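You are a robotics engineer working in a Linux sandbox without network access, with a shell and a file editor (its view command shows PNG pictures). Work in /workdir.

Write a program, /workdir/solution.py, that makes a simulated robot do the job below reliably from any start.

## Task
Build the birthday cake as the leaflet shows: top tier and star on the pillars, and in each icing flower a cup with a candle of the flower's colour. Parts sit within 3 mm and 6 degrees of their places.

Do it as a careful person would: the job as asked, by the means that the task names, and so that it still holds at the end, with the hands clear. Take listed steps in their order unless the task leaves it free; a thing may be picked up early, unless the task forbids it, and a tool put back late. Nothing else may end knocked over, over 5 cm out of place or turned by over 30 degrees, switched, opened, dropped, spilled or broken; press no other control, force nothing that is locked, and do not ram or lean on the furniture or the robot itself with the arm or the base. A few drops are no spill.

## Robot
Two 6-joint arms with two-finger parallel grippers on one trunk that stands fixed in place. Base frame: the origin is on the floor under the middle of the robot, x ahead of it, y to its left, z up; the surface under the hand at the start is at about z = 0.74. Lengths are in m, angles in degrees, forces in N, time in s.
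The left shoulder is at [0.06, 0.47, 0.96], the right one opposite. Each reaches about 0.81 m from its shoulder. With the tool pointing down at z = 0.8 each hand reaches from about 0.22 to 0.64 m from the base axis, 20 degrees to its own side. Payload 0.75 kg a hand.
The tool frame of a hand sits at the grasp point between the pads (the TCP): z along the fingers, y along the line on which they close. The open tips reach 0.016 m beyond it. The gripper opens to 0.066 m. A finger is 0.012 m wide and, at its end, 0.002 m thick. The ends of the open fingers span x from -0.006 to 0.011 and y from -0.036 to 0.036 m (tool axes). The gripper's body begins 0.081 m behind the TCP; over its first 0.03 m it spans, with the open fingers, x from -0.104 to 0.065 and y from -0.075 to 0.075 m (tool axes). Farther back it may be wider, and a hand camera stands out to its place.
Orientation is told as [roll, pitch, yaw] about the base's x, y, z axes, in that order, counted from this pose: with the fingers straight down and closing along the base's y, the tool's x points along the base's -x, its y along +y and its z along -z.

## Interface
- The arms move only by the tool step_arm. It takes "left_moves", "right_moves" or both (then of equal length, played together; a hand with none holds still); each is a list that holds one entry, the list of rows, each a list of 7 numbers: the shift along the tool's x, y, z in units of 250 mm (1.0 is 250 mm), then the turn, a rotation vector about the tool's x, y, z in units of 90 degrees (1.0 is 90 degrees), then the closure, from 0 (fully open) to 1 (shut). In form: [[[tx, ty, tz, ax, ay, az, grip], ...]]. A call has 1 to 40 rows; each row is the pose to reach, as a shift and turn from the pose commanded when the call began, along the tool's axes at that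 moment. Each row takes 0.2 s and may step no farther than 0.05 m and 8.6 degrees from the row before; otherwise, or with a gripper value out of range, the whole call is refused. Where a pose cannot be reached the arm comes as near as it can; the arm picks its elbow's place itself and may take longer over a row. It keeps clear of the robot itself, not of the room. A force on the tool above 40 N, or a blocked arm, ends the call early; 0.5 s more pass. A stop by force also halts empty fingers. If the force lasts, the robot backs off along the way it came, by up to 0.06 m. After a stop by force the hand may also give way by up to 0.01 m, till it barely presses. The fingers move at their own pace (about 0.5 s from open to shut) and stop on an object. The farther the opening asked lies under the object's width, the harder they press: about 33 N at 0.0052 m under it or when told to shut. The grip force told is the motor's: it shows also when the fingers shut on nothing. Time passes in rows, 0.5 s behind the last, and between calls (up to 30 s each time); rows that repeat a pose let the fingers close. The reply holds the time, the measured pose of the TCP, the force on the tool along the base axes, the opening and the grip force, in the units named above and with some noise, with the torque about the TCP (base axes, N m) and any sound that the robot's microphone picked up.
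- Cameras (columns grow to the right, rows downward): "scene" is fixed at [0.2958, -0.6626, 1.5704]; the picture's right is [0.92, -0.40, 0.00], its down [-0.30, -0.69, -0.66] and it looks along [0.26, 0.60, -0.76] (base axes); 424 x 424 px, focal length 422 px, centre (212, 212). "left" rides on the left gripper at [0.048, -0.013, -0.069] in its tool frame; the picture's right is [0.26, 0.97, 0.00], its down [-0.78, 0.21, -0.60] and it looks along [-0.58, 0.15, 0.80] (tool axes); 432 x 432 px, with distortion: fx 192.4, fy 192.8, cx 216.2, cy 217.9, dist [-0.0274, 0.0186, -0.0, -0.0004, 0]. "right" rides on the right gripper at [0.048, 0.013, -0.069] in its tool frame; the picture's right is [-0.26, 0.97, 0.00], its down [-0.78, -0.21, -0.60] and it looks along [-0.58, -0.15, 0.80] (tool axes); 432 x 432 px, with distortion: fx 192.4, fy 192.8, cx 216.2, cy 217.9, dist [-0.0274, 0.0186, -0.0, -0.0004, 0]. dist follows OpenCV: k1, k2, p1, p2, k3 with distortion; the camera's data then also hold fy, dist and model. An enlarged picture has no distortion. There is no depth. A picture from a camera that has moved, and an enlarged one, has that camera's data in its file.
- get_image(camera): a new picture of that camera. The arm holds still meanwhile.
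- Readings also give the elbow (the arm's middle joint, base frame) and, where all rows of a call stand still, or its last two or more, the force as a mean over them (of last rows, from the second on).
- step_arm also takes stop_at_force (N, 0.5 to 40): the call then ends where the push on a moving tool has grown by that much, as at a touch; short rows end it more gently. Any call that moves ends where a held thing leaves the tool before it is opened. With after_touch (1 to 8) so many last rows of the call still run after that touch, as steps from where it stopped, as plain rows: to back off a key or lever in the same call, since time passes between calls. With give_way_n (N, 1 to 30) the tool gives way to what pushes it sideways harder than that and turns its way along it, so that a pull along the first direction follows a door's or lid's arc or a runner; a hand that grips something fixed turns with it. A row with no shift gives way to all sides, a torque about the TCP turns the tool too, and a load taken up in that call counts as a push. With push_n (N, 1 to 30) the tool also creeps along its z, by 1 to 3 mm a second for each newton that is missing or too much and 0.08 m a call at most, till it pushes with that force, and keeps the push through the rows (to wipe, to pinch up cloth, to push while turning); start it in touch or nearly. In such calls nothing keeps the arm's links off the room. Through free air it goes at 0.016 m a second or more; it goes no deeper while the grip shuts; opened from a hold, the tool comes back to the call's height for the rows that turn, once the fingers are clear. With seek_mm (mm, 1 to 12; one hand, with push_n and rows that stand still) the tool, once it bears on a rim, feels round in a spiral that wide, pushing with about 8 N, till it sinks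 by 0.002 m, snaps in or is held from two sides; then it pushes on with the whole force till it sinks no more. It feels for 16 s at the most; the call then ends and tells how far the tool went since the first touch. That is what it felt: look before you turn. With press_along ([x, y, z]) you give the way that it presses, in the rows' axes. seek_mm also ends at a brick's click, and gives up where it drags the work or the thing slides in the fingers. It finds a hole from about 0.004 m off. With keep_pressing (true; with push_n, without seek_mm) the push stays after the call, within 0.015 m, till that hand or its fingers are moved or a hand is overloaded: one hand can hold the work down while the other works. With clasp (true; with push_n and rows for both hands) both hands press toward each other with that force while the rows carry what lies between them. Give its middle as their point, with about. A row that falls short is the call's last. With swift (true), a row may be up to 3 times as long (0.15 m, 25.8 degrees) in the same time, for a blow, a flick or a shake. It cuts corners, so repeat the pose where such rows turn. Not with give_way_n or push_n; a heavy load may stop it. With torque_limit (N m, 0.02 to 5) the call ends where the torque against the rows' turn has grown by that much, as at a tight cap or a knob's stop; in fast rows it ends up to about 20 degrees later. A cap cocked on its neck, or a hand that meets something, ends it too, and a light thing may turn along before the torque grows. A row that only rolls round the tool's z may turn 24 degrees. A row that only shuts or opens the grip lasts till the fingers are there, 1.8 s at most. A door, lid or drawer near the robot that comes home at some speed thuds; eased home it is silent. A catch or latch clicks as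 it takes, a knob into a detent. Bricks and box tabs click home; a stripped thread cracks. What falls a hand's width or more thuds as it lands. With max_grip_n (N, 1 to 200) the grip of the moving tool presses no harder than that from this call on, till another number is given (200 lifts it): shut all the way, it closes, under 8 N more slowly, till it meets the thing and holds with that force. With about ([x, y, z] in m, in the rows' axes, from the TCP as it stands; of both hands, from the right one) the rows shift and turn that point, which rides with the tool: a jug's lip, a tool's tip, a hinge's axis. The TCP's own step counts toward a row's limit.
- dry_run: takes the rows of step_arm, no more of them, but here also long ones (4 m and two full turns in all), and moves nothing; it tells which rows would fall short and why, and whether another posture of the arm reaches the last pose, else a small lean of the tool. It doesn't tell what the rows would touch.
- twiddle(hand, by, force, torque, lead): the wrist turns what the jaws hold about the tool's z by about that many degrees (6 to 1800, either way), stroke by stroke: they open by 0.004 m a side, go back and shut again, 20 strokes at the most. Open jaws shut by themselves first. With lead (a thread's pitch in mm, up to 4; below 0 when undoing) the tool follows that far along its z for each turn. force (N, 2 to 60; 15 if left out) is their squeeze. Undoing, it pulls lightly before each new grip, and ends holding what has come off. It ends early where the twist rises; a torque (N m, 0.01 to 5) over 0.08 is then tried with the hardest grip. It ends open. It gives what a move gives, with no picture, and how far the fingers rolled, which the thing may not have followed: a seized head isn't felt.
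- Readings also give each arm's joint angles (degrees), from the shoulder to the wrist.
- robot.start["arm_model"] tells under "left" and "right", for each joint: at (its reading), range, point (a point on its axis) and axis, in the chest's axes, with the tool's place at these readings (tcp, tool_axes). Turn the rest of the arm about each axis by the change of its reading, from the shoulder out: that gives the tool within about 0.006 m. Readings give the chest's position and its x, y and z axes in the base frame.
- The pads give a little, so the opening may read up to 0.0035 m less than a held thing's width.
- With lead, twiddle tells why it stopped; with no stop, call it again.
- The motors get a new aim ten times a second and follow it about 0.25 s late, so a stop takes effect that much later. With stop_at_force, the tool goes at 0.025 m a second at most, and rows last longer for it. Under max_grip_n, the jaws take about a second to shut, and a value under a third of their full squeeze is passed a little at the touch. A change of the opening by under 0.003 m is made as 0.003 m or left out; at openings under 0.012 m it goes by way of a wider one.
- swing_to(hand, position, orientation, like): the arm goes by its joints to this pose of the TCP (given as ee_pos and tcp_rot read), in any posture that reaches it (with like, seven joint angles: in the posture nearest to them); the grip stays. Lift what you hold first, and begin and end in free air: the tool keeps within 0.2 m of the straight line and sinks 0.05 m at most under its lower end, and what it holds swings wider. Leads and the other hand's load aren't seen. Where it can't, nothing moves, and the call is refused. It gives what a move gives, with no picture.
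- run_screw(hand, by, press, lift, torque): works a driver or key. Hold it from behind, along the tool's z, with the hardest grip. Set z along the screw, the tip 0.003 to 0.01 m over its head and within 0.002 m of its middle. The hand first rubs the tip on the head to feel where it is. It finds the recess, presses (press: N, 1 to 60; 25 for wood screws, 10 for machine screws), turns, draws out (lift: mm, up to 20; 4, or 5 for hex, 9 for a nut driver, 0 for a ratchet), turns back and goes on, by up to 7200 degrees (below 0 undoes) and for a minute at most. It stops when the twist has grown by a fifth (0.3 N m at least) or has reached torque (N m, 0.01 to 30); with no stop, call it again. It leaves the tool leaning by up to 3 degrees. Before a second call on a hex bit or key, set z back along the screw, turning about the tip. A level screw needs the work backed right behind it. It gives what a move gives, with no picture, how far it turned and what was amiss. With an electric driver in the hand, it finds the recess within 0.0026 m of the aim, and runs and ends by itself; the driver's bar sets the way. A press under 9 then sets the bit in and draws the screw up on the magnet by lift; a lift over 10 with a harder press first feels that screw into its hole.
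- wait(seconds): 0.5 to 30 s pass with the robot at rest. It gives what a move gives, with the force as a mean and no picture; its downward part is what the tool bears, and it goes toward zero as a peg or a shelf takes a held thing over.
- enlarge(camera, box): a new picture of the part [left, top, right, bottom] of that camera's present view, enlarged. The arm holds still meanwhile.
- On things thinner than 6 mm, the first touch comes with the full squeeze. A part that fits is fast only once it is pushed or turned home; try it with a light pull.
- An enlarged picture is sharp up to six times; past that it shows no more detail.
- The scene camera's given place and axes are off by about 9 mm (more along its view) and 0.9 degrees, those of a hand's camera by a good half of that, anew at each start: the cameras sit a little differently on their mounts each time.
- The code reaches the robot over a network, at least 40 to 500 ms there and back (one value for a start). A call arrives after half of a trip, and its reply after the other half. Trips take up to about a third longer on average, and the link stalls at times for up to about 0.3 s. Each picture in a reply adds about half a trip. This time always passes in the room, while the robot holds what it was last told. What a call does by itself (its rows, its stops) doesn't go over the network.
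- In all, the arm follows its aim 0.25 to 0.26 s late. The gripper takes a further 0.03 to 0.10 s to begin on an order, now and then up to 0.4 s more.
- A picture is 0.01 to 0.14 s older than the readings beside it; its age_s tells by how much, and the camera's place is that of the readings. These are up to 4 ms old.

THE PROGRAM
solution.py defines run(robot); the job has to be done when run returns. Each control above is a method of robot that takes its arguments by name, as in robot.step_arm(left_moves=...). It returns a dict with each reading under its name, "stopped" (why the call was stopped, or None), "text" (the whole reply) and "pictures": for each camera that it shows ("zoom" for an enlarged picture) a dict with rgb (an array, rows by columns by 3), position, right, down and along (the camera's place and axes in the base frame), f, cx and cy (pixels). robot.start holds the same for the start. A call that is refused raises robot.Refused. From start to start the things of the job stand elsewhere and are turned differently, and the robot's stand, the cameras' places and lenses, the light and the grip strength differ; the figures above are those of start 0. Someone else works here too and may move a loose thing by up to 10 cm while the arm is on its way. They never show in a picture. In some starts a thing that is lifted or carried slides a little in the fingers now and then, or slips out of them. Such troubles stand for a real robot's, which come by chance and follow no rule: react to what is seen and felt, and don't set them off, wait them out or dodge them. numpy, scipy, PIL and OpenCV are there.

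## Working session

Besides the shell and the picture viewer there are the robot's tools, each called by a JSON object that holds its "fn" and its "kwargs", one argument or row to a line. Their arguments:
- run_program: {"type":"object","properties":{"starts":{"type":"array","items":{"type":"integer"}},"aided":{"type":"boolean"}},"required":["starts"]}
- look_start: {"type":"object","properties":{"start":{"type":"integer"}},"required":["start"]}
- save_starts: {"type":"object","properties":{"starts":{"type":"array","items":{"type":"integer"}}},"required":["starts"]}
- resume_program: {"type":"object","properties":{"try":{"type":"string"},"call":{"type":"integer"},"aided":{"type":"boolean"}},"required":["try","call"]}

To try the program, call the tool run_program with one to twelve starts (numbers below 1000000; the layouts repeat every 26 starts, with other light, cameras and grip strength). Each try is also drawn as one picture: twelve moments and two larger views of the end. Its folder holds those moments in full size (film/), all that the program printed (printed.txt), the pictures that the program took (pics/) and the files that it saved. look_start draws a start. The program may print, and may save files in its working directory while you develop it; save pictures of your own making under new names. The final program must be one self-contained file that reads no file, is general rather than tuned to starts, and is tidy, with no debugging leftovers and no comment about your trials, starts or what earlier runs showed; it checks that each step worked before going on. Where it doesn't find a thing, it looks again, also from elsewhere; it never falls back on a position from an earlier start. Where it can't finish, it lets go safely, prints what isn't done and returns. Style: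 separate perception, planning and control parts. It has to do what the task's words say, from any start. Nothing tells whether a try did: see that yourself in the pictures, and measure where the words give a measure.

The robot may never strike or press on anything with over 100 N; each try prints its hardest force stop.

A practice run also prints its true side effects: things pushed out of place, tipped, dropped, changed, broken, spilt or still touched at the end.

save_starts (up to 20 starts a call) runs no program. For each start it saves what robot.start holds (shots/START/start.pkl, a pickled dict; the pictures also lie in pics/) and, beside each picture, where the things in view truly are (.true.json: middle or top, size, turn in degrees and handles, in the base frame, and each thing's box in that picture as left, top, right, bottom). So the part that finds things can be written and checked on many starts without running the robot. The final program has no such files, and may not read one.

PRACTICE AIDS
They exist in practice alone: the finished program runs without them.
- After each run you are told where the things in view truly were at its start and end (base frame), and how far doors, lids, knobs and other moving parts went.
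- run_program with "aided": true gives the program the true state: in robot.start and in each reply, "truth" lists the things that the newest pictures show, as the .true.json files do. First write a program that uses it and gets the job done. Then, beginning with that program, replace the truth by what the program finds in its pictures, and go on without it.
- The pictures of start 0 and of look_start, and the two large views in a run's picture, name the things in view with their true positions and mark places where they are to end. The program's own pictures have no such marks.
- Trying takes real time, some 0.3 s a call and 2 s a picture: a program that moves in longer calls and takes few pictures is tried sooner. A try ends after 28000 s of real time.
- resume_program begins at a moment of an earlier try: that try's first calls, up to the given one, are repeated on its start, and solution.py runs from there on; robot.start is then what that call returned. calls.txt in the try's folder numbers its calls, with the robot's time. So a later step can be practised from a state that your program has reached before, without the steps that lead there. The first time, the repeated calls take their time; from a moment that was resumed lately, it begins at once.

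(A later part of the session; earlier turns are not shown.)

```bash
cd /workdir/dev; cat lg.py | head -60; d=../runs/051_start177; grep -n -A40 "1303 PUSH\|PUSH right 0 60" $d/full.txt | head -70 | cut -c1-200; grep -n "PUSH" $d/full.txt
```

```text
import pickle,glob,cv2,numpy as np
def rundir(n=None):
    return sorted(glob.glob(f'/workdir/runs/{n:03d}_*' if n else '/workdir/runs/*'))[-1]
def load(n=None): return pickle.load(open(rundir(n)+'/log.pkl','rb'))
def picof(l): return list(l['reply']['pictures'].values())[0]
def sheet(ims,out,cols=4,size=432,labels=None):
    o=[]
    for n,i in enumerate(ims):
        k=size/max(i.shape[:2]); i=cv2.resize(np.ascontiguousarray(i[...,::-1] if i.ndim==3 else np.dstack([i]*3)),None,fx=k,fy=k,interpolation=cv2.INTER_CUBIC if k>1 else cv2.INTER_AREA)
        c=np.zeros((size,size,3),np.uint8); c[:i.shape[0],:i.shape[1]]=i[:size,:size]
        if labels: cv2.putText(c,str(labels[n]),(3,14),cv2.FONT_HERSHEY_SIMPLEX,0.5,(0,255,255),1)
        o.append(c)
    while len(o)%cols: o.append(np.zeros((size,size,3),np.uint8))
    cv2.imwrite(out,np.vstack([np.hstack(o[i:i+cols]) for i in range(0,len(o),cols)]))
def plot(series,out,w=1500,hh=190,marks=()):
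    rows=[]
    for name,ys in series:
        im=np.full((hh,w,3),255,np.uint8); ys=[np.array(y,float) for y in ys]; lo=min(np.nanmin(y) for y in ys); hi=max(np.nanmax(y) for y in ys)+1e-9
        Y=lambda v:int(hh-12-(v-lo)/(hi-lo)*(hh-24)); n=len(ys[0]); X=lambda i:int(45+i*(w-50)/n)
        stp=min([s for s in (.01,.02,.05,.1,.2,.5,1,2,5,10,20,50,100) if (hi-lo)/s<9])
        for v in np.arange(np.ceil(lo/stp)*stp,hi,stp): cv2.line(im,(45,Y(v)),(w,Y(v)),(220,220,220)); cv2.putText(im,f'{v:.2f}',(0,Y(v)+4),0,.38,(0,0,0))
        for m in marks: cv2.line(im,(X(m),0),(X(m),hh),(150,220,150))
        for y,c in zip(ys,[(200,0,0),(0,0,220),(0,140,0),(150,0,150)]):
            P=np.array([(X(i),Y(v)) for i,v in enumerate(y) if np.isfinite(v)]); cv2.polylines(im,[P],False,c)
            for p in P: cv2.circle(im,tuple(map(int,p)),1,c,-1)
        cv2.putText(im,name,(50,12),0,.5,(0,0,0)); rows.append(im)
    cv2.imwrite(out,np.vstack(rows))
274:@1303 1303 PUSH right 0.0 60.0 0.0;
275-d: 0.6 -0.2 8.0; 0 d: -0.1 0.8 3.3; 0 d: -0.3 1.0 1.3; 0 d: -0.7 -0.3 0.1; 0 s: 2.9 0.0 -0.1; 4.89 0 s: 4.0 0.0 -0.7; 13.19 0 s: 1.5 0.0 -2.5; 18.87 0 s: -0.1 0.0 -2.9; 24.36 0 s: -1.9 0.0 -3.5; 2
276-c: -72.8; c: -66.2; c: -53.4; c: -35.9; c: -16.2; 1339 cake [0.44/160] 7.4 -21.7 0.0 / -0.0 -0.0 0.9;
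277-1341 cake [0.46/140] -10.6 -17.9 0.0 / -0.0 0.0 1.5;
278-1343 cake [0.51/163] 7.6 -21.3 2.0 / -0.0 -0.1 1.7;
279-1345 cake [0.43/140] -10.4 -18.0 -0.0 / -0.0 0.0 1.7;
280-Setback: the cake was not found.
281-1345 SETBACK the cake was not found
282-1348 cake [0.36/131] 7.0 -16.6 -0.1 / -0.0 0.0 -1.1;
283-c: -25.6; c: -17.5; c: -4.8; 1354 cake [0.45/161] 7.3 -21.6 2.0 / -0.0 -0.1 0.9;
284-1356 cake [0.42/140] -10.6 -17.4 0.0 / 0.0 -0.0 1.8;
285-1358 cake [0.46/162] 3.5 -16.7 -0.1 / -0.0 0.0 -2.8;
286-1360 cake [0.39/141] -10.4 -17.9 -0.0 / -0.0 0.0 1.6;
287-Setback: the cake was not found.
288-1360 SETBACK the cake was not found
289-1363 cake [0.33/143] 3.5 -12.9 -0.1 / -0.0 0.0 -5.6;
290-c: -26.2; c: -19.2; c: -6.0; 1369 cake [0.45/159] 7.3 -21.8 2.0 / -0.1 -0.1 1.0;
291-1371 cake [0.49/142] -11.5 -16.6 2.0 / -0.1 -0.1 1.7;
292-1373 cake [0.48/158] 4.7 -14.7 -0.1 / -0.0 0.0 -3.5;
293-1375 cake [0.39/140] -10.3 -17.6 -0.0 / -0.0 0.0 1.6;
294-Setback: the cake was not found.
295-1375 SETBACK the cake was not found
296-1378 cake [0.35/135] 6.5 -20.8 1.9 / -0.1 -0.1 1.2;
297-c: -26.2; c: -19.8; c: -4.3; 1384 cake [0.45/159] 7.8 -21.5 2.0 / -0.1 -0.1 1.0;
298-1386 cake [0.43/140] -10.3 -17.8 -0.0 / -0.0 0.0 1.6;
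299-1388 cake [0.46/161] 4.7 -13.2 -0.0 / -0.0 0.0 -4.3;
300-1390 cake [0.39/142] -10.5 -17.5 -0.0 / -0.0 0.0 1.6;
301-Setback: the cake was not found.
302-1390 SETBACK the cake was not found
303-1393 cake [0.38/134] 6.6 -20.8 1.9 / -0.1 -0.1 1.1;
304-c: -26.3; c: -16.4; c: -5.0; 1399 cake [0.50/158] 6.5 -21.8 -0.0 / -0.0 0.0 1.7;
305-1401 cake [0.43/138] -10.3 -17.7 0.0 / -0.0 0.0 1.7;
306-1403 cake [0.53/163] 7.8 -20.9 2.0 / -0.1 -0.1 1.6;
307-1405 cake [0.40/140] -10.4 -17.3 -0.0 / -0.0 0.0 1.6;
308-Setback: the cake was not found.
309-1405 SETBACK the cake was not found
310-1408 cake [0.35/137] 3.7 -12.6 -0.1 / -0.0 0.0 -5.4;
311-c: -26.3; c: -18.4; c: -4.7; 1414 cake [0.46/164] 7.6 -20.9 2.0 / -0.1 -0.1 1.0;
312-1416 cake [0.44/141] -10.8 -16.1 2.1 / -0.1 -0.1 1.6;
313-1418 cake [0.52/155] 7.6 -20.6 2.0 / -0.0 -0.1 1.6;
314-1420 cake [0.39/140] -10.4 -17.1 -0.0 / -0.0 -0.0 1.7;
274:@1303 1303 PUSH right 0.0 60.0 0.0;
```

```bash
cd /workdir; cat src/i_scout.py
```

```text
# ======================================================================================
# The job: getting about, and looking for things
# ======================================================================================

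class CakeMoved(Trouble):
    """The cake is not where it was."""


class Pilot:
    """Leads the arms through the free room."""

    def __init__(self, rig, world):
        self.rig, self.world = rig, world
        self.site = None    # the tool pose of the latest fine work
        self.zones = []     # room that the hands keep out of for the time being

    def obstacles(self, arm):
        return self.world.around() + self.world.backdrop + self.zones + arm_things(self.rig.other(arm))

    def go(self, arm, goal):
        """Goes to a posture; the other arm makes way if it has to, unless it is showing a part."""
        other = self.rig.other(arm)
        if np.abs(goal - arm.q).max() < 1 * DEG:
            return
        if other.load and goal is not arm.home:
            return self.travel(arm, goal)
        with contextlib.suppress(NoWay):
            if room(arm, goal, arm_things(other)) > 0.01:
                return self.travel(arm, goal)
        self.travel(other, other.home)
        self.travel(arm, goal)

    def travel(self, arm, goal):
        if travel_time(goal, arm.q) > 0.05:
            self.get_clear(arm)
        self.rig.travel(arm, route(arm, goal, self.obstacles(arm)))

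    def get_clear(self, arm):
        """Draws a hand slowly out of a tight spot."""
        obstacles = self.obstacles(arm)
        for q in way_out(arm, arm.q, obstacles)[1:] if room(arm, arm.q, obstacles) < 3 * MM else ():
            LOG('   clear', room(arm, arm.q, obstacles) / MM)
            self.rig.travel(arm, [q], 0.012)
            if room(arm, arm.q, obstacles) > 6 * MM:
                break

    def go_home(self, arm):
        self.go(arm, arm.home)

    def has_room_to_open(self, arm, opening):
        return opening < arm.opening + 2 * MM or room(arm, arm.q, self.obstacles(arm), opening) > 4 * MM

    def open(self, arm, opening):
        """Opens an empty hand; at home, if there is no room for that here."""
        if not self.has_room_to_open(arm, opening):
            self.go_home(arm)
        self.rig.open(arm, opening)

    @contextlib.contextmanager
    def keeping_off(self, shape, pose=np.eye(4)):
        """Keeps the hands out of some room in which there may be things unseen."""
        self.zones.append(Thing("zone", shape, pose))
        try:
            for arm in self.rig.arms:
                if room(arm, arm.q, self.zones) < 0:
                    self.go_home(arm)
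            yield
        finally:
            self.zones.pop()

    def hover(self, arm, tool, height):
        """Goes to a height over a tool pose, ready for fine work."""
        self.site = tool
        arm.guess_command()
        self.go(arm, arm.postures(shift(height * Z) @ tool))
        self.rig.resume(arm)

    def go_to_look(self, arm, postures):
        """Goes to one of the first few postures that can be reached."""
        for q in itertools.islice(postures, 0, 16, 4):
            with contextlib.suppress(NoWay):
                self.go(arm, q)
                if arm.closure == 1 and not arm.load and self.has_room_to_open(arm, FULL_OPENING):
                    self.rig.open(arm, FULL_OPENING)
                return
        raise NoWay(f"the {arm.hand} camera cannot be brought to look there")

    def face(self, arm, target, distances):
        """Brings the camera to look steeply down at a point."""
        q, eyes = viewpoints(arm, target, distances)
        cost = travel_time(q, arm.q) + 2 * np.maximum(0, 0.8 - unit(eyes - target)[:, 2])
        self.go_to_look(arm, (q[index] for index in first_with_room(arm, q, cost, self.obstacles(arm))))

    def watch(self, arm, points, steepness, other_eyes=(), distances=(0.15, 0.19, 0.24), reserved=()):
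        """Brings the camera to where points show well, and not as they do from other eyes.

        The arm stays out of the reserved room, which is given as things.
        """
        obstacles = [*self.obstacles(arm), *reserved]
        scenery = self.world.things() + arm_things(self.rig.other(arm))[:3]
        self.go_to_look(arm, good_viewpoints(arm, points, distances, steepness, obstacles, scenery, other_eyes))

    def nearest_arm(self, point):
        """The arm on the side of a point; the other one is sent out of its way."""
        arm = min(self.rig.arms, key=lambda arm: length(arm.kinematics.shoulder - point))
        self.make_way(arm, point)
        return arm

    def make_way(self, arm, point):
        if length(self.rig.other(arm).tool[:3, 3] - point) < 0.35:
            self.go_home(self.rig.other(arm))


FIXTURE_COUNTS = {"board": 2, "leaflet": 1}
SURVEY_DISTANCES = [(0.26, 0.33), (0.21, 0.26), (0.3, 0.38), (0.18, 0.22), (0.24, 0.3), (0.2, 0.34)]


class Scout:
    """Finds the things on the table, and finds them again."""

    def __init__(self, pilot):
        self.pilot, self.rig, self.world = pilot, pilot.rig, pilot.world

    def calibrate(self):
        """Finds the cake, and learns the errors of both arms by looking at it from all sides."""
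        pilot, cake, (left, right) = self.pilot, self.world.cake, self.rig.arms
        calibration = Calibration(self.rig.arms)
        for arm in self.rig.arms:
            self.rig.open(arm, FULL_OPENING)
            pilot.go_home(arm)
        for arm, wanted in ((right, 9), (left, 9), (right, 1)):
            got = 0
            for _ in range(3):
                self.search_cake(arm, calibration)
                for q in varied_viewpoints(arm, cake.pose[:3, 3], pilot.obstacles(arm), wanted - got):
                    pilot.go(arm, q)
                    view = self.rig.picture(arm, cake.pose[:3, 3], 0.11)
                    got += self.take_sighting(arm, calibration, view, cake.pose[:3, 3], 0.06)
                if got >= 0.8 * wanted:
                    break
            else:
                raise Trouble(f"the {arm.hand} arm could not be calibrated")
            LOG('calibrated', arm.hand, got, len(calibration.cakes), np.log(arm.balance) * 100)
            pilot.go_home(arm)
        self.world.cake_home = cake.pose[:3, 3].copy()

    def search_cake(self, arm, calibration):
        world = self.world
        spots = [] if world.cake.pose is None else [world.cake.pose[:2, 3]]
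        for x, y in spots + [(0.42, -0.1), (0.54, -0.08), (0.45, 0.08), (0.45, -0.28), (0.32, 0.0), (0.62, 0.1)]:
            target = np.array([x, y, CAKE_TOP])
            self.pilot.face(arm, target, (0.3, 0.36))
            if self.take_sighting(arm, calibration, self.rig.picture(arm), target, 0.25):
                world.backdrop = [Thing("backdrop", BACKDROP, shift(X * world.cake.pose[0, 3]))]
                return
        raise Trouble("the cake was not found")

    def take_sighting(self, arm, calibration, view, around, spread):
        cake = self.world.cake
        match, rough = cake_by_colour([view], around, spread)
        guess = sight_cake(view, facing_like(rough, cake.pose)) if match > 0.35 else None
        if guess:
            earlier = sum(sighting[0] is arm for sighting in calibration.sightings)
            allowed = max(0.012, 0.05 - 0.01 * earlier)
            moved = cake.pose is None or length(guess.thing.pose[:3, 3] - cake.pose[:3, 3]) > allowed
            calibration.add(arm, view, guess, moved)
            cake.pose = calibration.solve()
        return guess is not None

    def overview(self, middle, spread, distances, count):
        """Views from above of a square of the table."""
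        at_cake = length((middle - self.world.cake.pose[:3, 3])[:2]) < 0.12
        middle, views = np.r_[middle[:2], CAKE_TOP if at_cake else BOARD_TOP], []
        arm = self.pilot.nearest_arm(middle)
        self.pilot.open(arm, FULL_OPENING)
        for q in covering_viewpoints(arm, middle, spread, distances, self.pilot.obstacles(arm), count):
            with contextlib.suppress(NoWay):
                self.pilot.go(arm, q)
                views.append(self.rig.picture(arm))
        LOG('overview', *views)
        return views

    def survey(self, distances, fallen):
        """Looks over the table on both sides of the cake, and examines what may be a missing part."""
        world, views = self.world, []
        for side in (1, -1):
            views += self.overview(world.cake.pose[:3, 3] + 0.32 * side * Y, 0.24, distances, 5)
        if len(views) < 4:
            raise NoWay("the cameras cannot be brought over the table")
        for seen in find_fixtures(views, world.cake):
            if not world.known_as(seen) and len(world.named(seen.name)) < FIXTURE_COUNTS[seen.name]:
                world.fixtures.append(seen)
        world.table_edge = world.table_edge or find_table_edge(views, world.named("board", "cake"))
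        LOG('fixtures', *[f.name for f in world.fixtures[1:]], world.table_edge)
        if world.named("leaflet"):
            world.backdrop = []
        for step in sorted(world.steps, key=lambda step: -step[0].kind.shape.radius):
            if world.missing(step[0]) > 0:
                self.gather(step[0], views, (world.table_edge - 0.02, -0.75), (0.9, 0.75), fallen)

    def follow_board(self, point):
        """Finds a board again that may have been dragged, if there is one at a point."""
        for board in self.world.named("board"):
            if clearance([board], point, 0.08) < 0.06:
                views = self.overview(board.centre, 0.17, (0.26, 0.33), 4)
                for seen in find_fixtures(views, self.world.cake, 0.5):
                    LOG('board', seen.name, difference(facing_like(seen.pose, board.pose), board.pose))
                    moved = clearance([board], apply(seen.pose, seen.shape.corners)).max() > 4 * MM
                    if moved and self.world.known_as(seen) is board:
                        self.world.move_board(board, seen.pose)

    def gather(self, place, views, low, high, fallen=False):
        """Examines what looks like a missing part for a place, till none is missing."""
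        misses = 0
        for vote, point in candidates(views, self.world, place.name, place.colour, low, high, fallen):
            if self.world.missing(place) <= 0 or misses == 4:
                break
            if clearance(self.world.loose, point) > 2 * MM:
                part = self.examine(place.name, point)
                LOG('examined', place, float(vote), point / MM, part and part.colour, part is not None)
                if part:
                    self.world.loose.append(part)
                misses += part is None

    def examine(self, name, point, spread=0.012):
        """The part that close views from several sides show at a point, or None."""
        kind, world, views = KINDS[name], self.world, []
        arm = self.pilot.nearest_arm(point)
        for steepness in (0.8, 0.7, 0.55, 0.7):
            try:
                self.pilot.watch(arm, point[None] + 5 * MM * Z, steepness, [view.eye for view in views[-2:]])
            except NoWay:
                return None
            views.append(self.rig.picture(arm, point, kind.shape.radius + spread))
            if len(views) > 1:
                guess = fit_part(name, resting_poses(world, kind, point), views[-3:], world.things(), spread)
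                part = guess.thing
                LOG('  fit', guess)
                if guess.score > 0.68 and guess.seen > 70 and length((part.middle - point)[:2]) < 1.5 * spread:
                    LOG('examine', *views, extra=[part])
                    part.colour = colour_of(part, views) if name == "candle" else None
                    return part if world.has_room_for(part) else None
                if guess.score < 0.4 and guess.seen > 70:
                    break
                point = part.middle
        LOG('examine', *views, extra=[part])
        return None

    def locate_cake(self, arm):
        """Finds the cake after it has been moved by an unknown way: from well above it, then from near."""
        with self.pilot.keeping_off(NEAR_CAKE, self.world.cake.pose):
            if not any(self.look_for_cake(arm, (0.3, 0.36), spread) for spread in (0.06, 0.14, 0.2, 0.1)):
                raise Trouble("the cake was not found")
        self.look_for_cake(arm, (0.2, 0.25), 0.01)

    def look_for_cake(self, arm, distances, spread):
        """Looks from a new side at where the cake should be, and sets its pose; returns whether it showed."""
        expected = self.world.cake.pose
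        self.pilot.watch(arm, apply(expected, FLOWERS), 0.85, [arm.eye] * (spread > 0.06), distances)
        view = self.rig.picture(arm, expected[:3, 3], 0.09 + spread)
        guess = fit_cake(self.world, view, spread)
        LOG('cake', guess, difference(guess.thing.pose, expected), view)
        if found := guess.score > 0.68 and guess.seen > 60:
            self.world.move_cake(guess.thing.pose)
        return found

    def confirm(self, arm, part):
        """Checks that a loose part is still about where it was seen; corrects its pose, and returns the change."""
        view = self.rig.picture(arm, part.centre, part.shape.radius + 8 * MM)
        guess = fit_again(part, [view], self.world.around([part]))
        LOG('confirm', guess, difference(guess.thing.pose, part.pose), view)
        if guess.seen > 20 and guess.score < 0.55:
            raise Lost(part, "is no longer where it was")
        before, part.pose = part.pose, guess.thing.pose
        if not part.kind.symmetry:
            part.pose = part.pose @ turn(Z, -yaw_of(inverse(before) @ part.pose))
        return difference(part.pose @ shift(part.kind.middle), before @ shift(part.kind.middle))

    def both_views(self, part, place):
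        """What the two cameras show of a part and the place for it."""
        middle = (part.centre + self.world.seat(place)[:3, 3]) / 2
        return [self.rig.picture(arm, middle, max(0.055, part.shape.radius + 0.015)) for arm in self.rig.arms]

    def measure(self, guess, place, views):
        """Refines a guess of a part together with what bears it in its place."""
        cake = self.world.cake
        bases = [Guess(cake, (1, 1, 0.3), (0.05, 0.05, 0.5), pivot=cake.pose[:3, 3])]
        if place.support:
            bases.append(Guess(place.support.part, (1, 1, 0.5), 0.5))
        before, fitted = cake.pose, {each.thing for each in [guess] + bases}
        refine([guess] + bases, views, self.world.things() + [arm.load for arm in self.rig.arms if arm.load])
        for part in set(self.world.seated()) - fitted:
            part.pose = cake.pose @ inverse(before) @ part.pose
        LOG('measure', *[x for g in [guess] + bases for x in (g, g.departure())], *views[-2:])
        if sum(base.seen for base in bases) > 40 and all(base.score < 0.35 for base in bases):
            raise CakeMoved("the cake is no longer where it was")

    def post_watcher(self, arm, place, other_eyes=()):
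        """Brings the other camera to see a held part over its place, across the plane in which it can swing."""
        part, seat = arm.load, self.world.seat(place)
        shown = apply(seat, part.kind.watched)
        in_plane = shown.mean(0) + np.cross(arm.tool[:3, 1], Z)
        lowered = letting_go(arm, shift((seat - part.pose)[2, 3] * Z) @ arm.tool)
        self.pilot.watch(self.rig.other(arm), shown, 0.5, [arm.eye, in_plane, *other_eyes],
                         (0.17, 0.21, 0.26, 0.32), lowered)

    def measure_held(self, arm, place, thorough=False):
        """Measures a held part and its place; if thorough, from a further side where two views leave doubt."""
        part, views = arm.load, []
        for _ in range(1 + thorough):
            if views:
                self.post_watcher(arm, place, [self.rig.other(arm).eye])
            views += self.both_views(part, place)
            part.pose = fit_held(part, arm.tool, views, self.world.things()).thing.pose
            guess = Guess(part, (2, 0.7, 2), (1.5, 4, 1.5), arm.tool[:3, :3], apply(arm.tool, PADS))
            self.measure(guess, place, views)
            LOG('slid', difference(part.pose, arm.tool @ arm.hold), 'doubt', float(guess.doubt(part.kind.tip) / MM))
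            if guess.score > 0.5 and guess.doubt(part.kind.tip) < 0.33 * MM:
                break
        if guess.score < 0.4:
            raise Trouble(f"the {part.name} does not show well in the fingers")
        arm.hold = inverse(arm.tool) @ part.pose

    def measure_offered(self, giver, taker):
        """Measures a part in one hand; returns the shift to where the other arm has it."""
        part = giver.load
        views = [self.rig.picture(arm, part.centre, part.shape.radius + 0.015) for arm in (giver, taker)]
        guess, mismatch = fit_offered(part, giver.tool, *views)
        LOG('offered', guess, difference(guess.thing.pose, part.pose), mismatch / MM, *views, extra=[guess.thing])
        if guess.score < 0.6:
            raise Trouble(f"the {part.name} does not show well in the fingers")
        part.pose, giver.hold = guess.thing.pose, inverse(giver.tool) @ guess.thing.pose
        return mismatch

    def check_seat(self, place):
        """Sees that a place's part sits as it should; if not, it counts as loose or lost."""
        part, expected = place.part, place.part.pose
        for look in range(3):
            part.pose = expected
            if look:
                self.surround(part.middle)
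            guess = Guess(part, 2, 3)
            self.measure(guess, place, self.both_views(part, place))
            if guess.score > 0.45 and self.world.is_seat(place, part.pose):
                return
        self.reject(place, guess)

    def reject(self, place, guess):
        """Counts a place's part as loose, or as lost if the last fit does not show it."""
        part = place.part
        self.world.vacate(place)
        if guess.score < 0.6:
            raise Lost(part, "is not seen in its place")
        part.pose = guess.thing.pose
        self.world.loose.append(part)
        raise Trouble(f"the {place} does not sit right")

    def surround(self, point):
        """Brings both cameras to look at a point from new sides."""
        eyes = [arm.eye for arm in self.rig.arms]
        for arm in self.rig.arms:
            with contextlib.suppress(NoWay):
                self.pilot.watch(arm, point[None], 0.6, eyes[-2:])
            eyes.append(arm.eye)

    def look_over(self, places, middle, radius):
        """Views places from four sides; returns those whose parts seem amiss, each with its fit."""
        views = []
        for _ in range(2):
            self.surround(middle)
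            views += [self.rig.picture(arm, middle, radius) for arm in self.rig.arms]
        fits = zip(places, fit_seated(self.world, places, views))
        LOG('inspected', *views)
        return [(place, fit) for place, fit in fits if LOG('fit', place, fit) or fit.seen > 40
                and (fit.score < 0.6 or not self.world.is_seat(place, fit.thing.pose, 4 * MM))]

    def inspect(self):
        """Looks over the upper parts of the finished cake, and more closely at those that seem amiss."""
        upper = [place for place in self.world.places if place.part and place.name not in ("pillar", "cup")]
        for suspect, _ in self.look_over(upper, self.world.cake.pose[:3, 3] + 0.05 * Z, 0.1):
            for place, fit in self.look_over([suspect], suspect.part.middle, 0.06):
                if fit.score > 0.7:
                    self.reject(place, fit)
                self.check_seat(place)

    def search(self, part):
        """Looks for a part that was lost: where it was last, round about, and all over the table."""
        world, point = self.world, part.middle
        place = next(place for place in world.places if place.takes(part))
        self.follow_board(point)
        if point[2] < BOARD_TOP + 0.04 and (found := self.examine(part.name, point)):
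            world.loose.append(found)
        for spread, distances in ((0.13, (0.18, 0.22)), (0.25, (0.24, 0.3))):
            if world.missing(place) > 0:
                views = self.overview(point, spread, distances, 4)
                self.gather(place, views, point[:2] - 1.3 * spread, point[:2] + 1.3 * spread, True)
```

```bash
cd /workdir/dev; d=../runs/051_start177; sed -n 275p $d/full.txt | sed 's/ s:/\ns:/g'; cat lib.py | head -120; tail -30 $d/printed.txt | cut -c1-200 | head -5
```

```text
d: 0.6 -0.2 8.0; 0 d: -0.1 0.8 3.3; 0 d: -0.3 1.0 1.3; 0 d: -0.7 -0.3 0.1; 0
s: 2.9 0.0 -0.1; 4.89 0
s: 4.0 0.0 -0.7; 13.19 0
s: 1.5 0.0 -2.5; 18.87 0
s: -0.1 0.0 -2.9; 24.36 0
s: -1.9 0.0 -3.5; 29.04 0
s: -0.5 0.0 -3.6; 37.00 0
s: 0.7 0.0 -3.5; 42.97 0
s: 1.3 0.0 -3.5; 48.64 0
s: 0.4 0.0 -3.6; 54.49 0
s: -0.5 0.0 -3.9; 60.21 0 1331 cake [0.28/107] 3.3 -16.5 0.0 / -0.0 0.0 -2.1;
import glob,sys,types,numpy as np,cv2,pickle,time
np.set_printoptions(precision=4,suppress=True,linewidth=200)
def source(): return ''.join(open(f).read() for f in sorted(glob.glob('/workdir/src/[a-z]_*.py')))
S=types.ModuleType('sol'); sys.modules['sol']=S
open('/tmp/sol_src.py','w').write(source())
exec(compile(source(),'/tmp/sol_src.py','exec'),S.__dict__)
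globals().update({k:v for k,v in S.__dict__.items() if not k.startswith('__')})
from lg import load,picof,sheet,plot,rundir
def campose(p): return make_pose(Rotation.from_matrix(np.array([p['right'],p['down'],p['along']]).T).as_matrix(),p['position'])
def overlay(view,things,scenery=(),k=2,col=(0,255,0)):
    im=cv2.resize(view.rgb,None,fx=k,fy=k,interpolation=cv2.INTER_CUBIC)
    for t in things:
        for u in visible_edges(t,view,scenery)[1]: cv2.circle(im,tuple(np.rint(((u+.5)*k-.5)*16).astype(int).tolist()),14,col,-1,cv2.LINE_AA,4)
    return im
exec(compile(open('/workdir/dev/shim.py').read(),'shim','exec'),S.__dict__); loads=S.loads; dumps=S.dumps
def rdir(n,s=None): return sorted(glob.glob(f'/workdir/runs/{n:03d}_start{"*" if s is None else s}'))[-1]
def rec(d): r=pickle.load(open(d+"/rec.pkl","rb")); r["npics"]=sum(bool(l.get("reply",{}).get("pictures")) for l in r["log"]); r['dir']=d; return r
import functools,os
@functools.lru_cache(None)
def _files(d): F=sorted((f for f in glob.glob(d+'/pics/*.png') if not os.path.basename(f).startswith('000_')),key=lambda f:int(os.path.basename(f).split('_')[0])); return F[len(F)-rec(d)["npics"]:]
def png(d,n,cam=None): return np.ascontiguousarray(cv2.imread(_files(d)[n-1] if n else f'{d}/pics/000_{cam}.png')[...,::-1])
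def marks(r,tag): return [loads(b) for n,t,b in r['marks'] if t==tag]
def revive(v,d,n):
    if hasattr(v,'middle'):
        p=dict(rgb=png(d,n),f=v.focal[0],fy=v.focal[1],cx=v.middle[0]+.5,cy=v.middle[1]+.5,dist=v.distortion if v.distortion.any() else None)
        return View(p,v.pose,v.station,v.occluders)
def alltruth(r):
    out=[]
    for l in [r['start']]+[l.get('reply',{}) for l in r['log']]:
        for t in l.get('truth',[]) or []:
            if not any(o['name']==t['name'] and np.linalg.norm(np.subtract(o['centre'],t['centre']))<.004 for o in out): out.append(t)
    return out
def truthframe(job,T):
    c=[t for t in T if 'iced' in t['name']][0]; P=job.world.cake.pose; yaw=yaw_of(P)+wrap(c['yaw']*DEG-yaw_of(P),np.pi)
    return P@inverse(planar(*c['centre'][:2],CAKE_TOP,yaw))
def surveys():
    for d in [rdir(11)]+sorted(glob.glob('/workdir/runs/012_*')):
        r=rec(d); job=marks(r,'calibrated')[0]; M=marks(r,'survey')
        yield r,job,[revive(v,d,n-1) for v,z,n in M],[revive(z,d,n) for v,z,n in M]
def unslim(v,d):
    v.rgb=png(d,v.n); v.smooth=cv2.GaussianBlur(v.rgb.astype(np.float32),(0,0),0.9); return v
def bright(im,g=.7): return ((im/255.)**g*255).astype(np.uint8)
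def worlds():
    out={}
    for d in sorted(glob.glob('/workdir/runs/0*')):
        if int(os.path.basename(d)[:3])>=17 and os.path.exists(d+'/rec.pkl'):
            f=f'/workdir/dev/worlds/{int(d.split("start")[1])%26}.pkl'
            if not os.path.exists(f):
                M=[b for n,t,b in rec(d)['marks'] if t=='surveyed']
                if M and len(loads(M[0]).world.loose)==19: open(f,'wb').write(M[0])
    return sorted(int(os.path.basename(f)[:-4]) for f in glob.glob('/workdir/dev/worlds/*.pkl'))
def world(k):
    job=loads(open(f'/workdir/dev/worlds/{k}.pkl','rb').read()); W=job.world; N=World(); W.steps,W.places=N.steps,N.places; W.cake_home=W.cake.pose[:3,3].copy(); W.unseen=[]; W.failures=[]; W.fixtures=N.fixtures+[f for f in W.fixtures if f.name not in('stand','shoulders')]; W.lost=[]
    for a in job.rig.arms: a.grip=None
    W.table_edge=__import__('json').load(open('/workdir/dev/edges.json'))[str(k)]
    for p in W.loose: p.was_laid=False
    return job
def topview(W,arms=(),size=520,lo=(.12,-.2),span=.8):
    im=np.full((size,size,3),235,np.uint8); k=size/span
    for t in sorted(W.things()+[t for a in arms for t in arm_things(a)[:3]],key=lambda t:t.centre[2]-(t.name in('board',))):
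        if t.name in('shoulders','stand'): continue
        col=dict(board=(240,190,200),cake=(170,220,200),leaflet=(200,200,200),stand=(90,90,90),cup=(0,0,0) if t.pose[2,2]<.5 and t.pose[2,2]>-.5 else (200,0,0) if t.pose[2,2]<0 else (0,150,0),palm=(120,120,160)).get(t.name,(60,60,200))
        P=apply(t.pose,t.shape.corners)[:,:2]; px=np.c_[size-(P[:,1]-lo[1])*k,size-(P[:,0]-lo[0])*k]
        cv2.fillConvexPoly(im,cv2.convexHull((px*16).astype(np.int32)),col,cv2.LINE_AA,4)
    return im
   ! 1261 step_arm None ["right joints allow a turn about the tool's z of: [110.0, -240.0]", 'heard: thud']
# setbacks 46 undone ['yellow candle']

calls 1992 pics 468 sim 3222 real 2932 in calls 2165
```

```bash
cd /workdir/dev; cat shim.py; cat x8.py; cat t35.py
```

```text
# ---- dev shim
import pickle,time,traceback,io,sys
np.set_printoptions(precision=3,suppress=True,linewidth=200)
class Rec:
    def __init__(s,robot): s.r=robot; s.start=robot.start; s.Refused=robot.Refused; s.log=[]; s.n=0; s.truth=list(robot.start.get('truth',[])); s.t=0; s.real=0; s.marks=[]
    def __getattr__(s,name):
        def f(**k):
            t=time.time()
            try: r=getattr(s.r,name)(**k)
            except s.Refused as e: s.log.append(dict(name=name,args=k,refused=str(e))); raise
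            s.real+=time.time()-t; s.t=r.get('t',s.t)
            if r.get('pictures'): s.n+=1
            if r.get('truth'): s.truth=r['truth']
            small={**r,'pictures':{c:{**p,'rgb':s.n} for c,p in r.get('pictures',{}).items()}}
            if r.get('stopped') or 'sound' in r.get('text','') or 'hear' in r.get('text',''): print('   !',len(s.log)+1,name,r.get('stopped'),[l for l in r['text'].split('\n') if 'left_' not in l and 'right_' not in l and 'chest' not in l][1:])
            s.log.append(dict(name=name,args=k,reply=small,dt=time.time()-t)); return r
        return f
_NAMED={id(v):k for k,v in list(globals().items()) if isinstance(v,Shape)}; _NAMED.update({id(v):'KINDS:'+k for k,v in KINDS.items()})
class _P(pickle.Pickler):
    def persistent_id(s,o):
        if id(o) in _NAMED: return _NAMED[id(o)]
        if isinstance(o,np.ndarray) and o.shape==(432,432,3): return 'BLANK'
        if isinstance(o,type) and globals().get(o.__name__) is o: return o.__name__
        if type(o).__name__ in('Rec','Replay'): return 'REC'
class _U(pickle.Unpickler):
    def persistent_load(s,k): return np.zeros((432,432,3),np.uint8) if k=='BLANK' else KINDS[k[6:]] if k.startswith('KINDS:') else globals().get(k,STAND)
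Job.impasses=0; Place.given_up=False; Part.snags=0; Job.pusher=None; Job.passes=0; Arm.balance=None; View.balance=np.ones(3); World.table_edge=None; World.backdrop=[]; Pilot.zones=[]
def dumps(o): b=io.BytesIO(); _P(b).dump(o); return b.getvalue()
def loads(b): return _U(io.BytesIO(b)).load()
REC=None
def mark(tag,o=None): REC.marks.append((len(REC.log),tag,dumps(o)))
def dev(main):
    def run(robot):
        global REC
        REC=Rec(robot); t=time.time(); c=time.process_time(); out=sys.stdout; sys.stdout=buf=io.StringIO()
        try: main(REC)
        except Exception: print(traceback.format_exc()[-1500:])
        sys.stdout=out; open('full.txt','w').write(buf.getvalue()); print(''.join(l for l in buf.getvalue().splitlines(True) if l.startswith(('#','   !','Traceback')) or 'Error' in l)[-200:])
        print(f'calls {len(REC.log)} pics {REC.n} sim {REC.t:.0f} real {time.time()-t:.0f} in calls {REC.real:.0f}')
        pickle.dump(dict(start={**robot.start,'pictures':{c:{**p,'rgb':0} for c,p in robot.start.get('pictures',{}).items()}},log=REC.log,marks=REC.marks),open('rec.pkl','wb'))
    return run
def resumed(robot,d,tag,index=0):
    r=pickle.load(open(f'/workdir/runs/{d}/rec.pkl','rb')); job=loads([m for m in r['marks'] if m[1]==tag][index][2]); job.rig.robot=robot
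    setjob(job); return job,r
def alltruth(r):
    out=[]
    for l in [r['start']]+[l.get('reply',{}) for l in r['log']]:
        for t in l.get('truth',[]) or []:
            if not any(o['name']==t['name'] and np.linalg.norm(np.subtract(o['centre'],t['centre']))<.004 for o in out): out.append(t)
    return out
def truthframe(job,T):
    c=[t for t in T if 'iced' in t['name']][0]; P=job.world.cake.pose; yaw=yaw_of(P)+wrap(c['yaw']*DEG-yaw_of(P),np.pi)
    return P@inverse(planar(*c['centre'][:2],CAKE_TOP,yaw))
def slim(v):
    import copy
    w=copy.copy(v); w.rgb=w.smooth=None; return w
def LOG(tag,*a,extra=()):
    if REC is None: return
    out=[]
    for x in a:
        if isinstance(x,View): mark('view',(tag,slim(x),[Thing(t.name,t.shape,t.pose) for t in JOB.world.things()+list(extra)+[r.load for r in JOB.rig.arms if r.load]]))
        elif isinstance(x,Guess): out.append(f'[{x.score:.2f}/{x.seen:.0f}]')
        elif isinstance(x,np.ndarray) and x.shape==(6,) and not tag.startswith('down'): out.append(' '.join(f'{v:.1f}' for v in x[:3]/MM)+' / '+' '.join(f'{v:.1f}' for v in x[3:]/DEG)+';')
        elif isinstance(x,np.ndarray): out.append(' '.join(f'{v:.1f}' for v in x.ravel())+';')
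        elif isinstance(x,float): out.append(f'{x:.4g}' if abs(x)<.1 else f'{x:.2f}')
        else: out.append(str(x))
    if tag.startswith('  '): print(tag.strip()[0]+':',*out,end=' ')
    elif out: print(len(REC.log),tag,*out)
def setjob(j):
    global JOB; JOB=j
_picture=Rig.picture
def _pic(self,*a,**k):
    v=_picture(self,*a,**k); v.n=REC.n; return v
Rig.picture=_pic
def CHECKPOINT(tag):
    if REC is not None: mark(tag,JOB); print(f'@{len(REC.log)}',end=' ')
def main(robot):
    job=Job(robot); setjob(job); job.build(); job.finish()
    print('# setbacks',job.setbacks,'undone',[str(p) for p in job.world.places if not p.part])
run=dev(main)
from lib import *
def state(run,start,call):
    d=rdir(run,start); r=rec(d); n0,_,blob=[m for m in r['marks'] if m[1]=='move' and m[0]<=call][-1]; job=loads(blob)
    rep=[l['reply'] for l in r['log'][:call] if 'left_ee_pos' in l.get('reply',{})][-1]
    for a in job.rig.arms: a.update(rep)
    return job,r,rep
if __name__=='__main__':
  for s,c in ((41,828),(41,913),(41,932),(41,950),(42,943),(42,963),(43,1072),(44,1100),(44,1119),(54,367)):
    job,r,rep=state(30,s,c); a=job.rig.arms[0]; T=a.tool; W=job.world
    part=min(W.loose,key=lambda p:length(p.centre-T[:3,3])); loc=inverse(T)@part.pose
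    pts=np.vstack([apply(t.pose,t.shape.corners) for t in hand_things(T,a.opening)]); near=sorted((clearance([t],pts,.1).min(),t.name) for t in W.around([part]))[:2]
    print(s,c,'tilt',round(np.degrees(np.arccos(-T[2,2]))),'xup',round(T[2,0],2),'top in tool',apply(loc,.06*Z)*1000,'open',a.opening,[(round(x*1000),n) for x,n in near],rep['left_force'])
```

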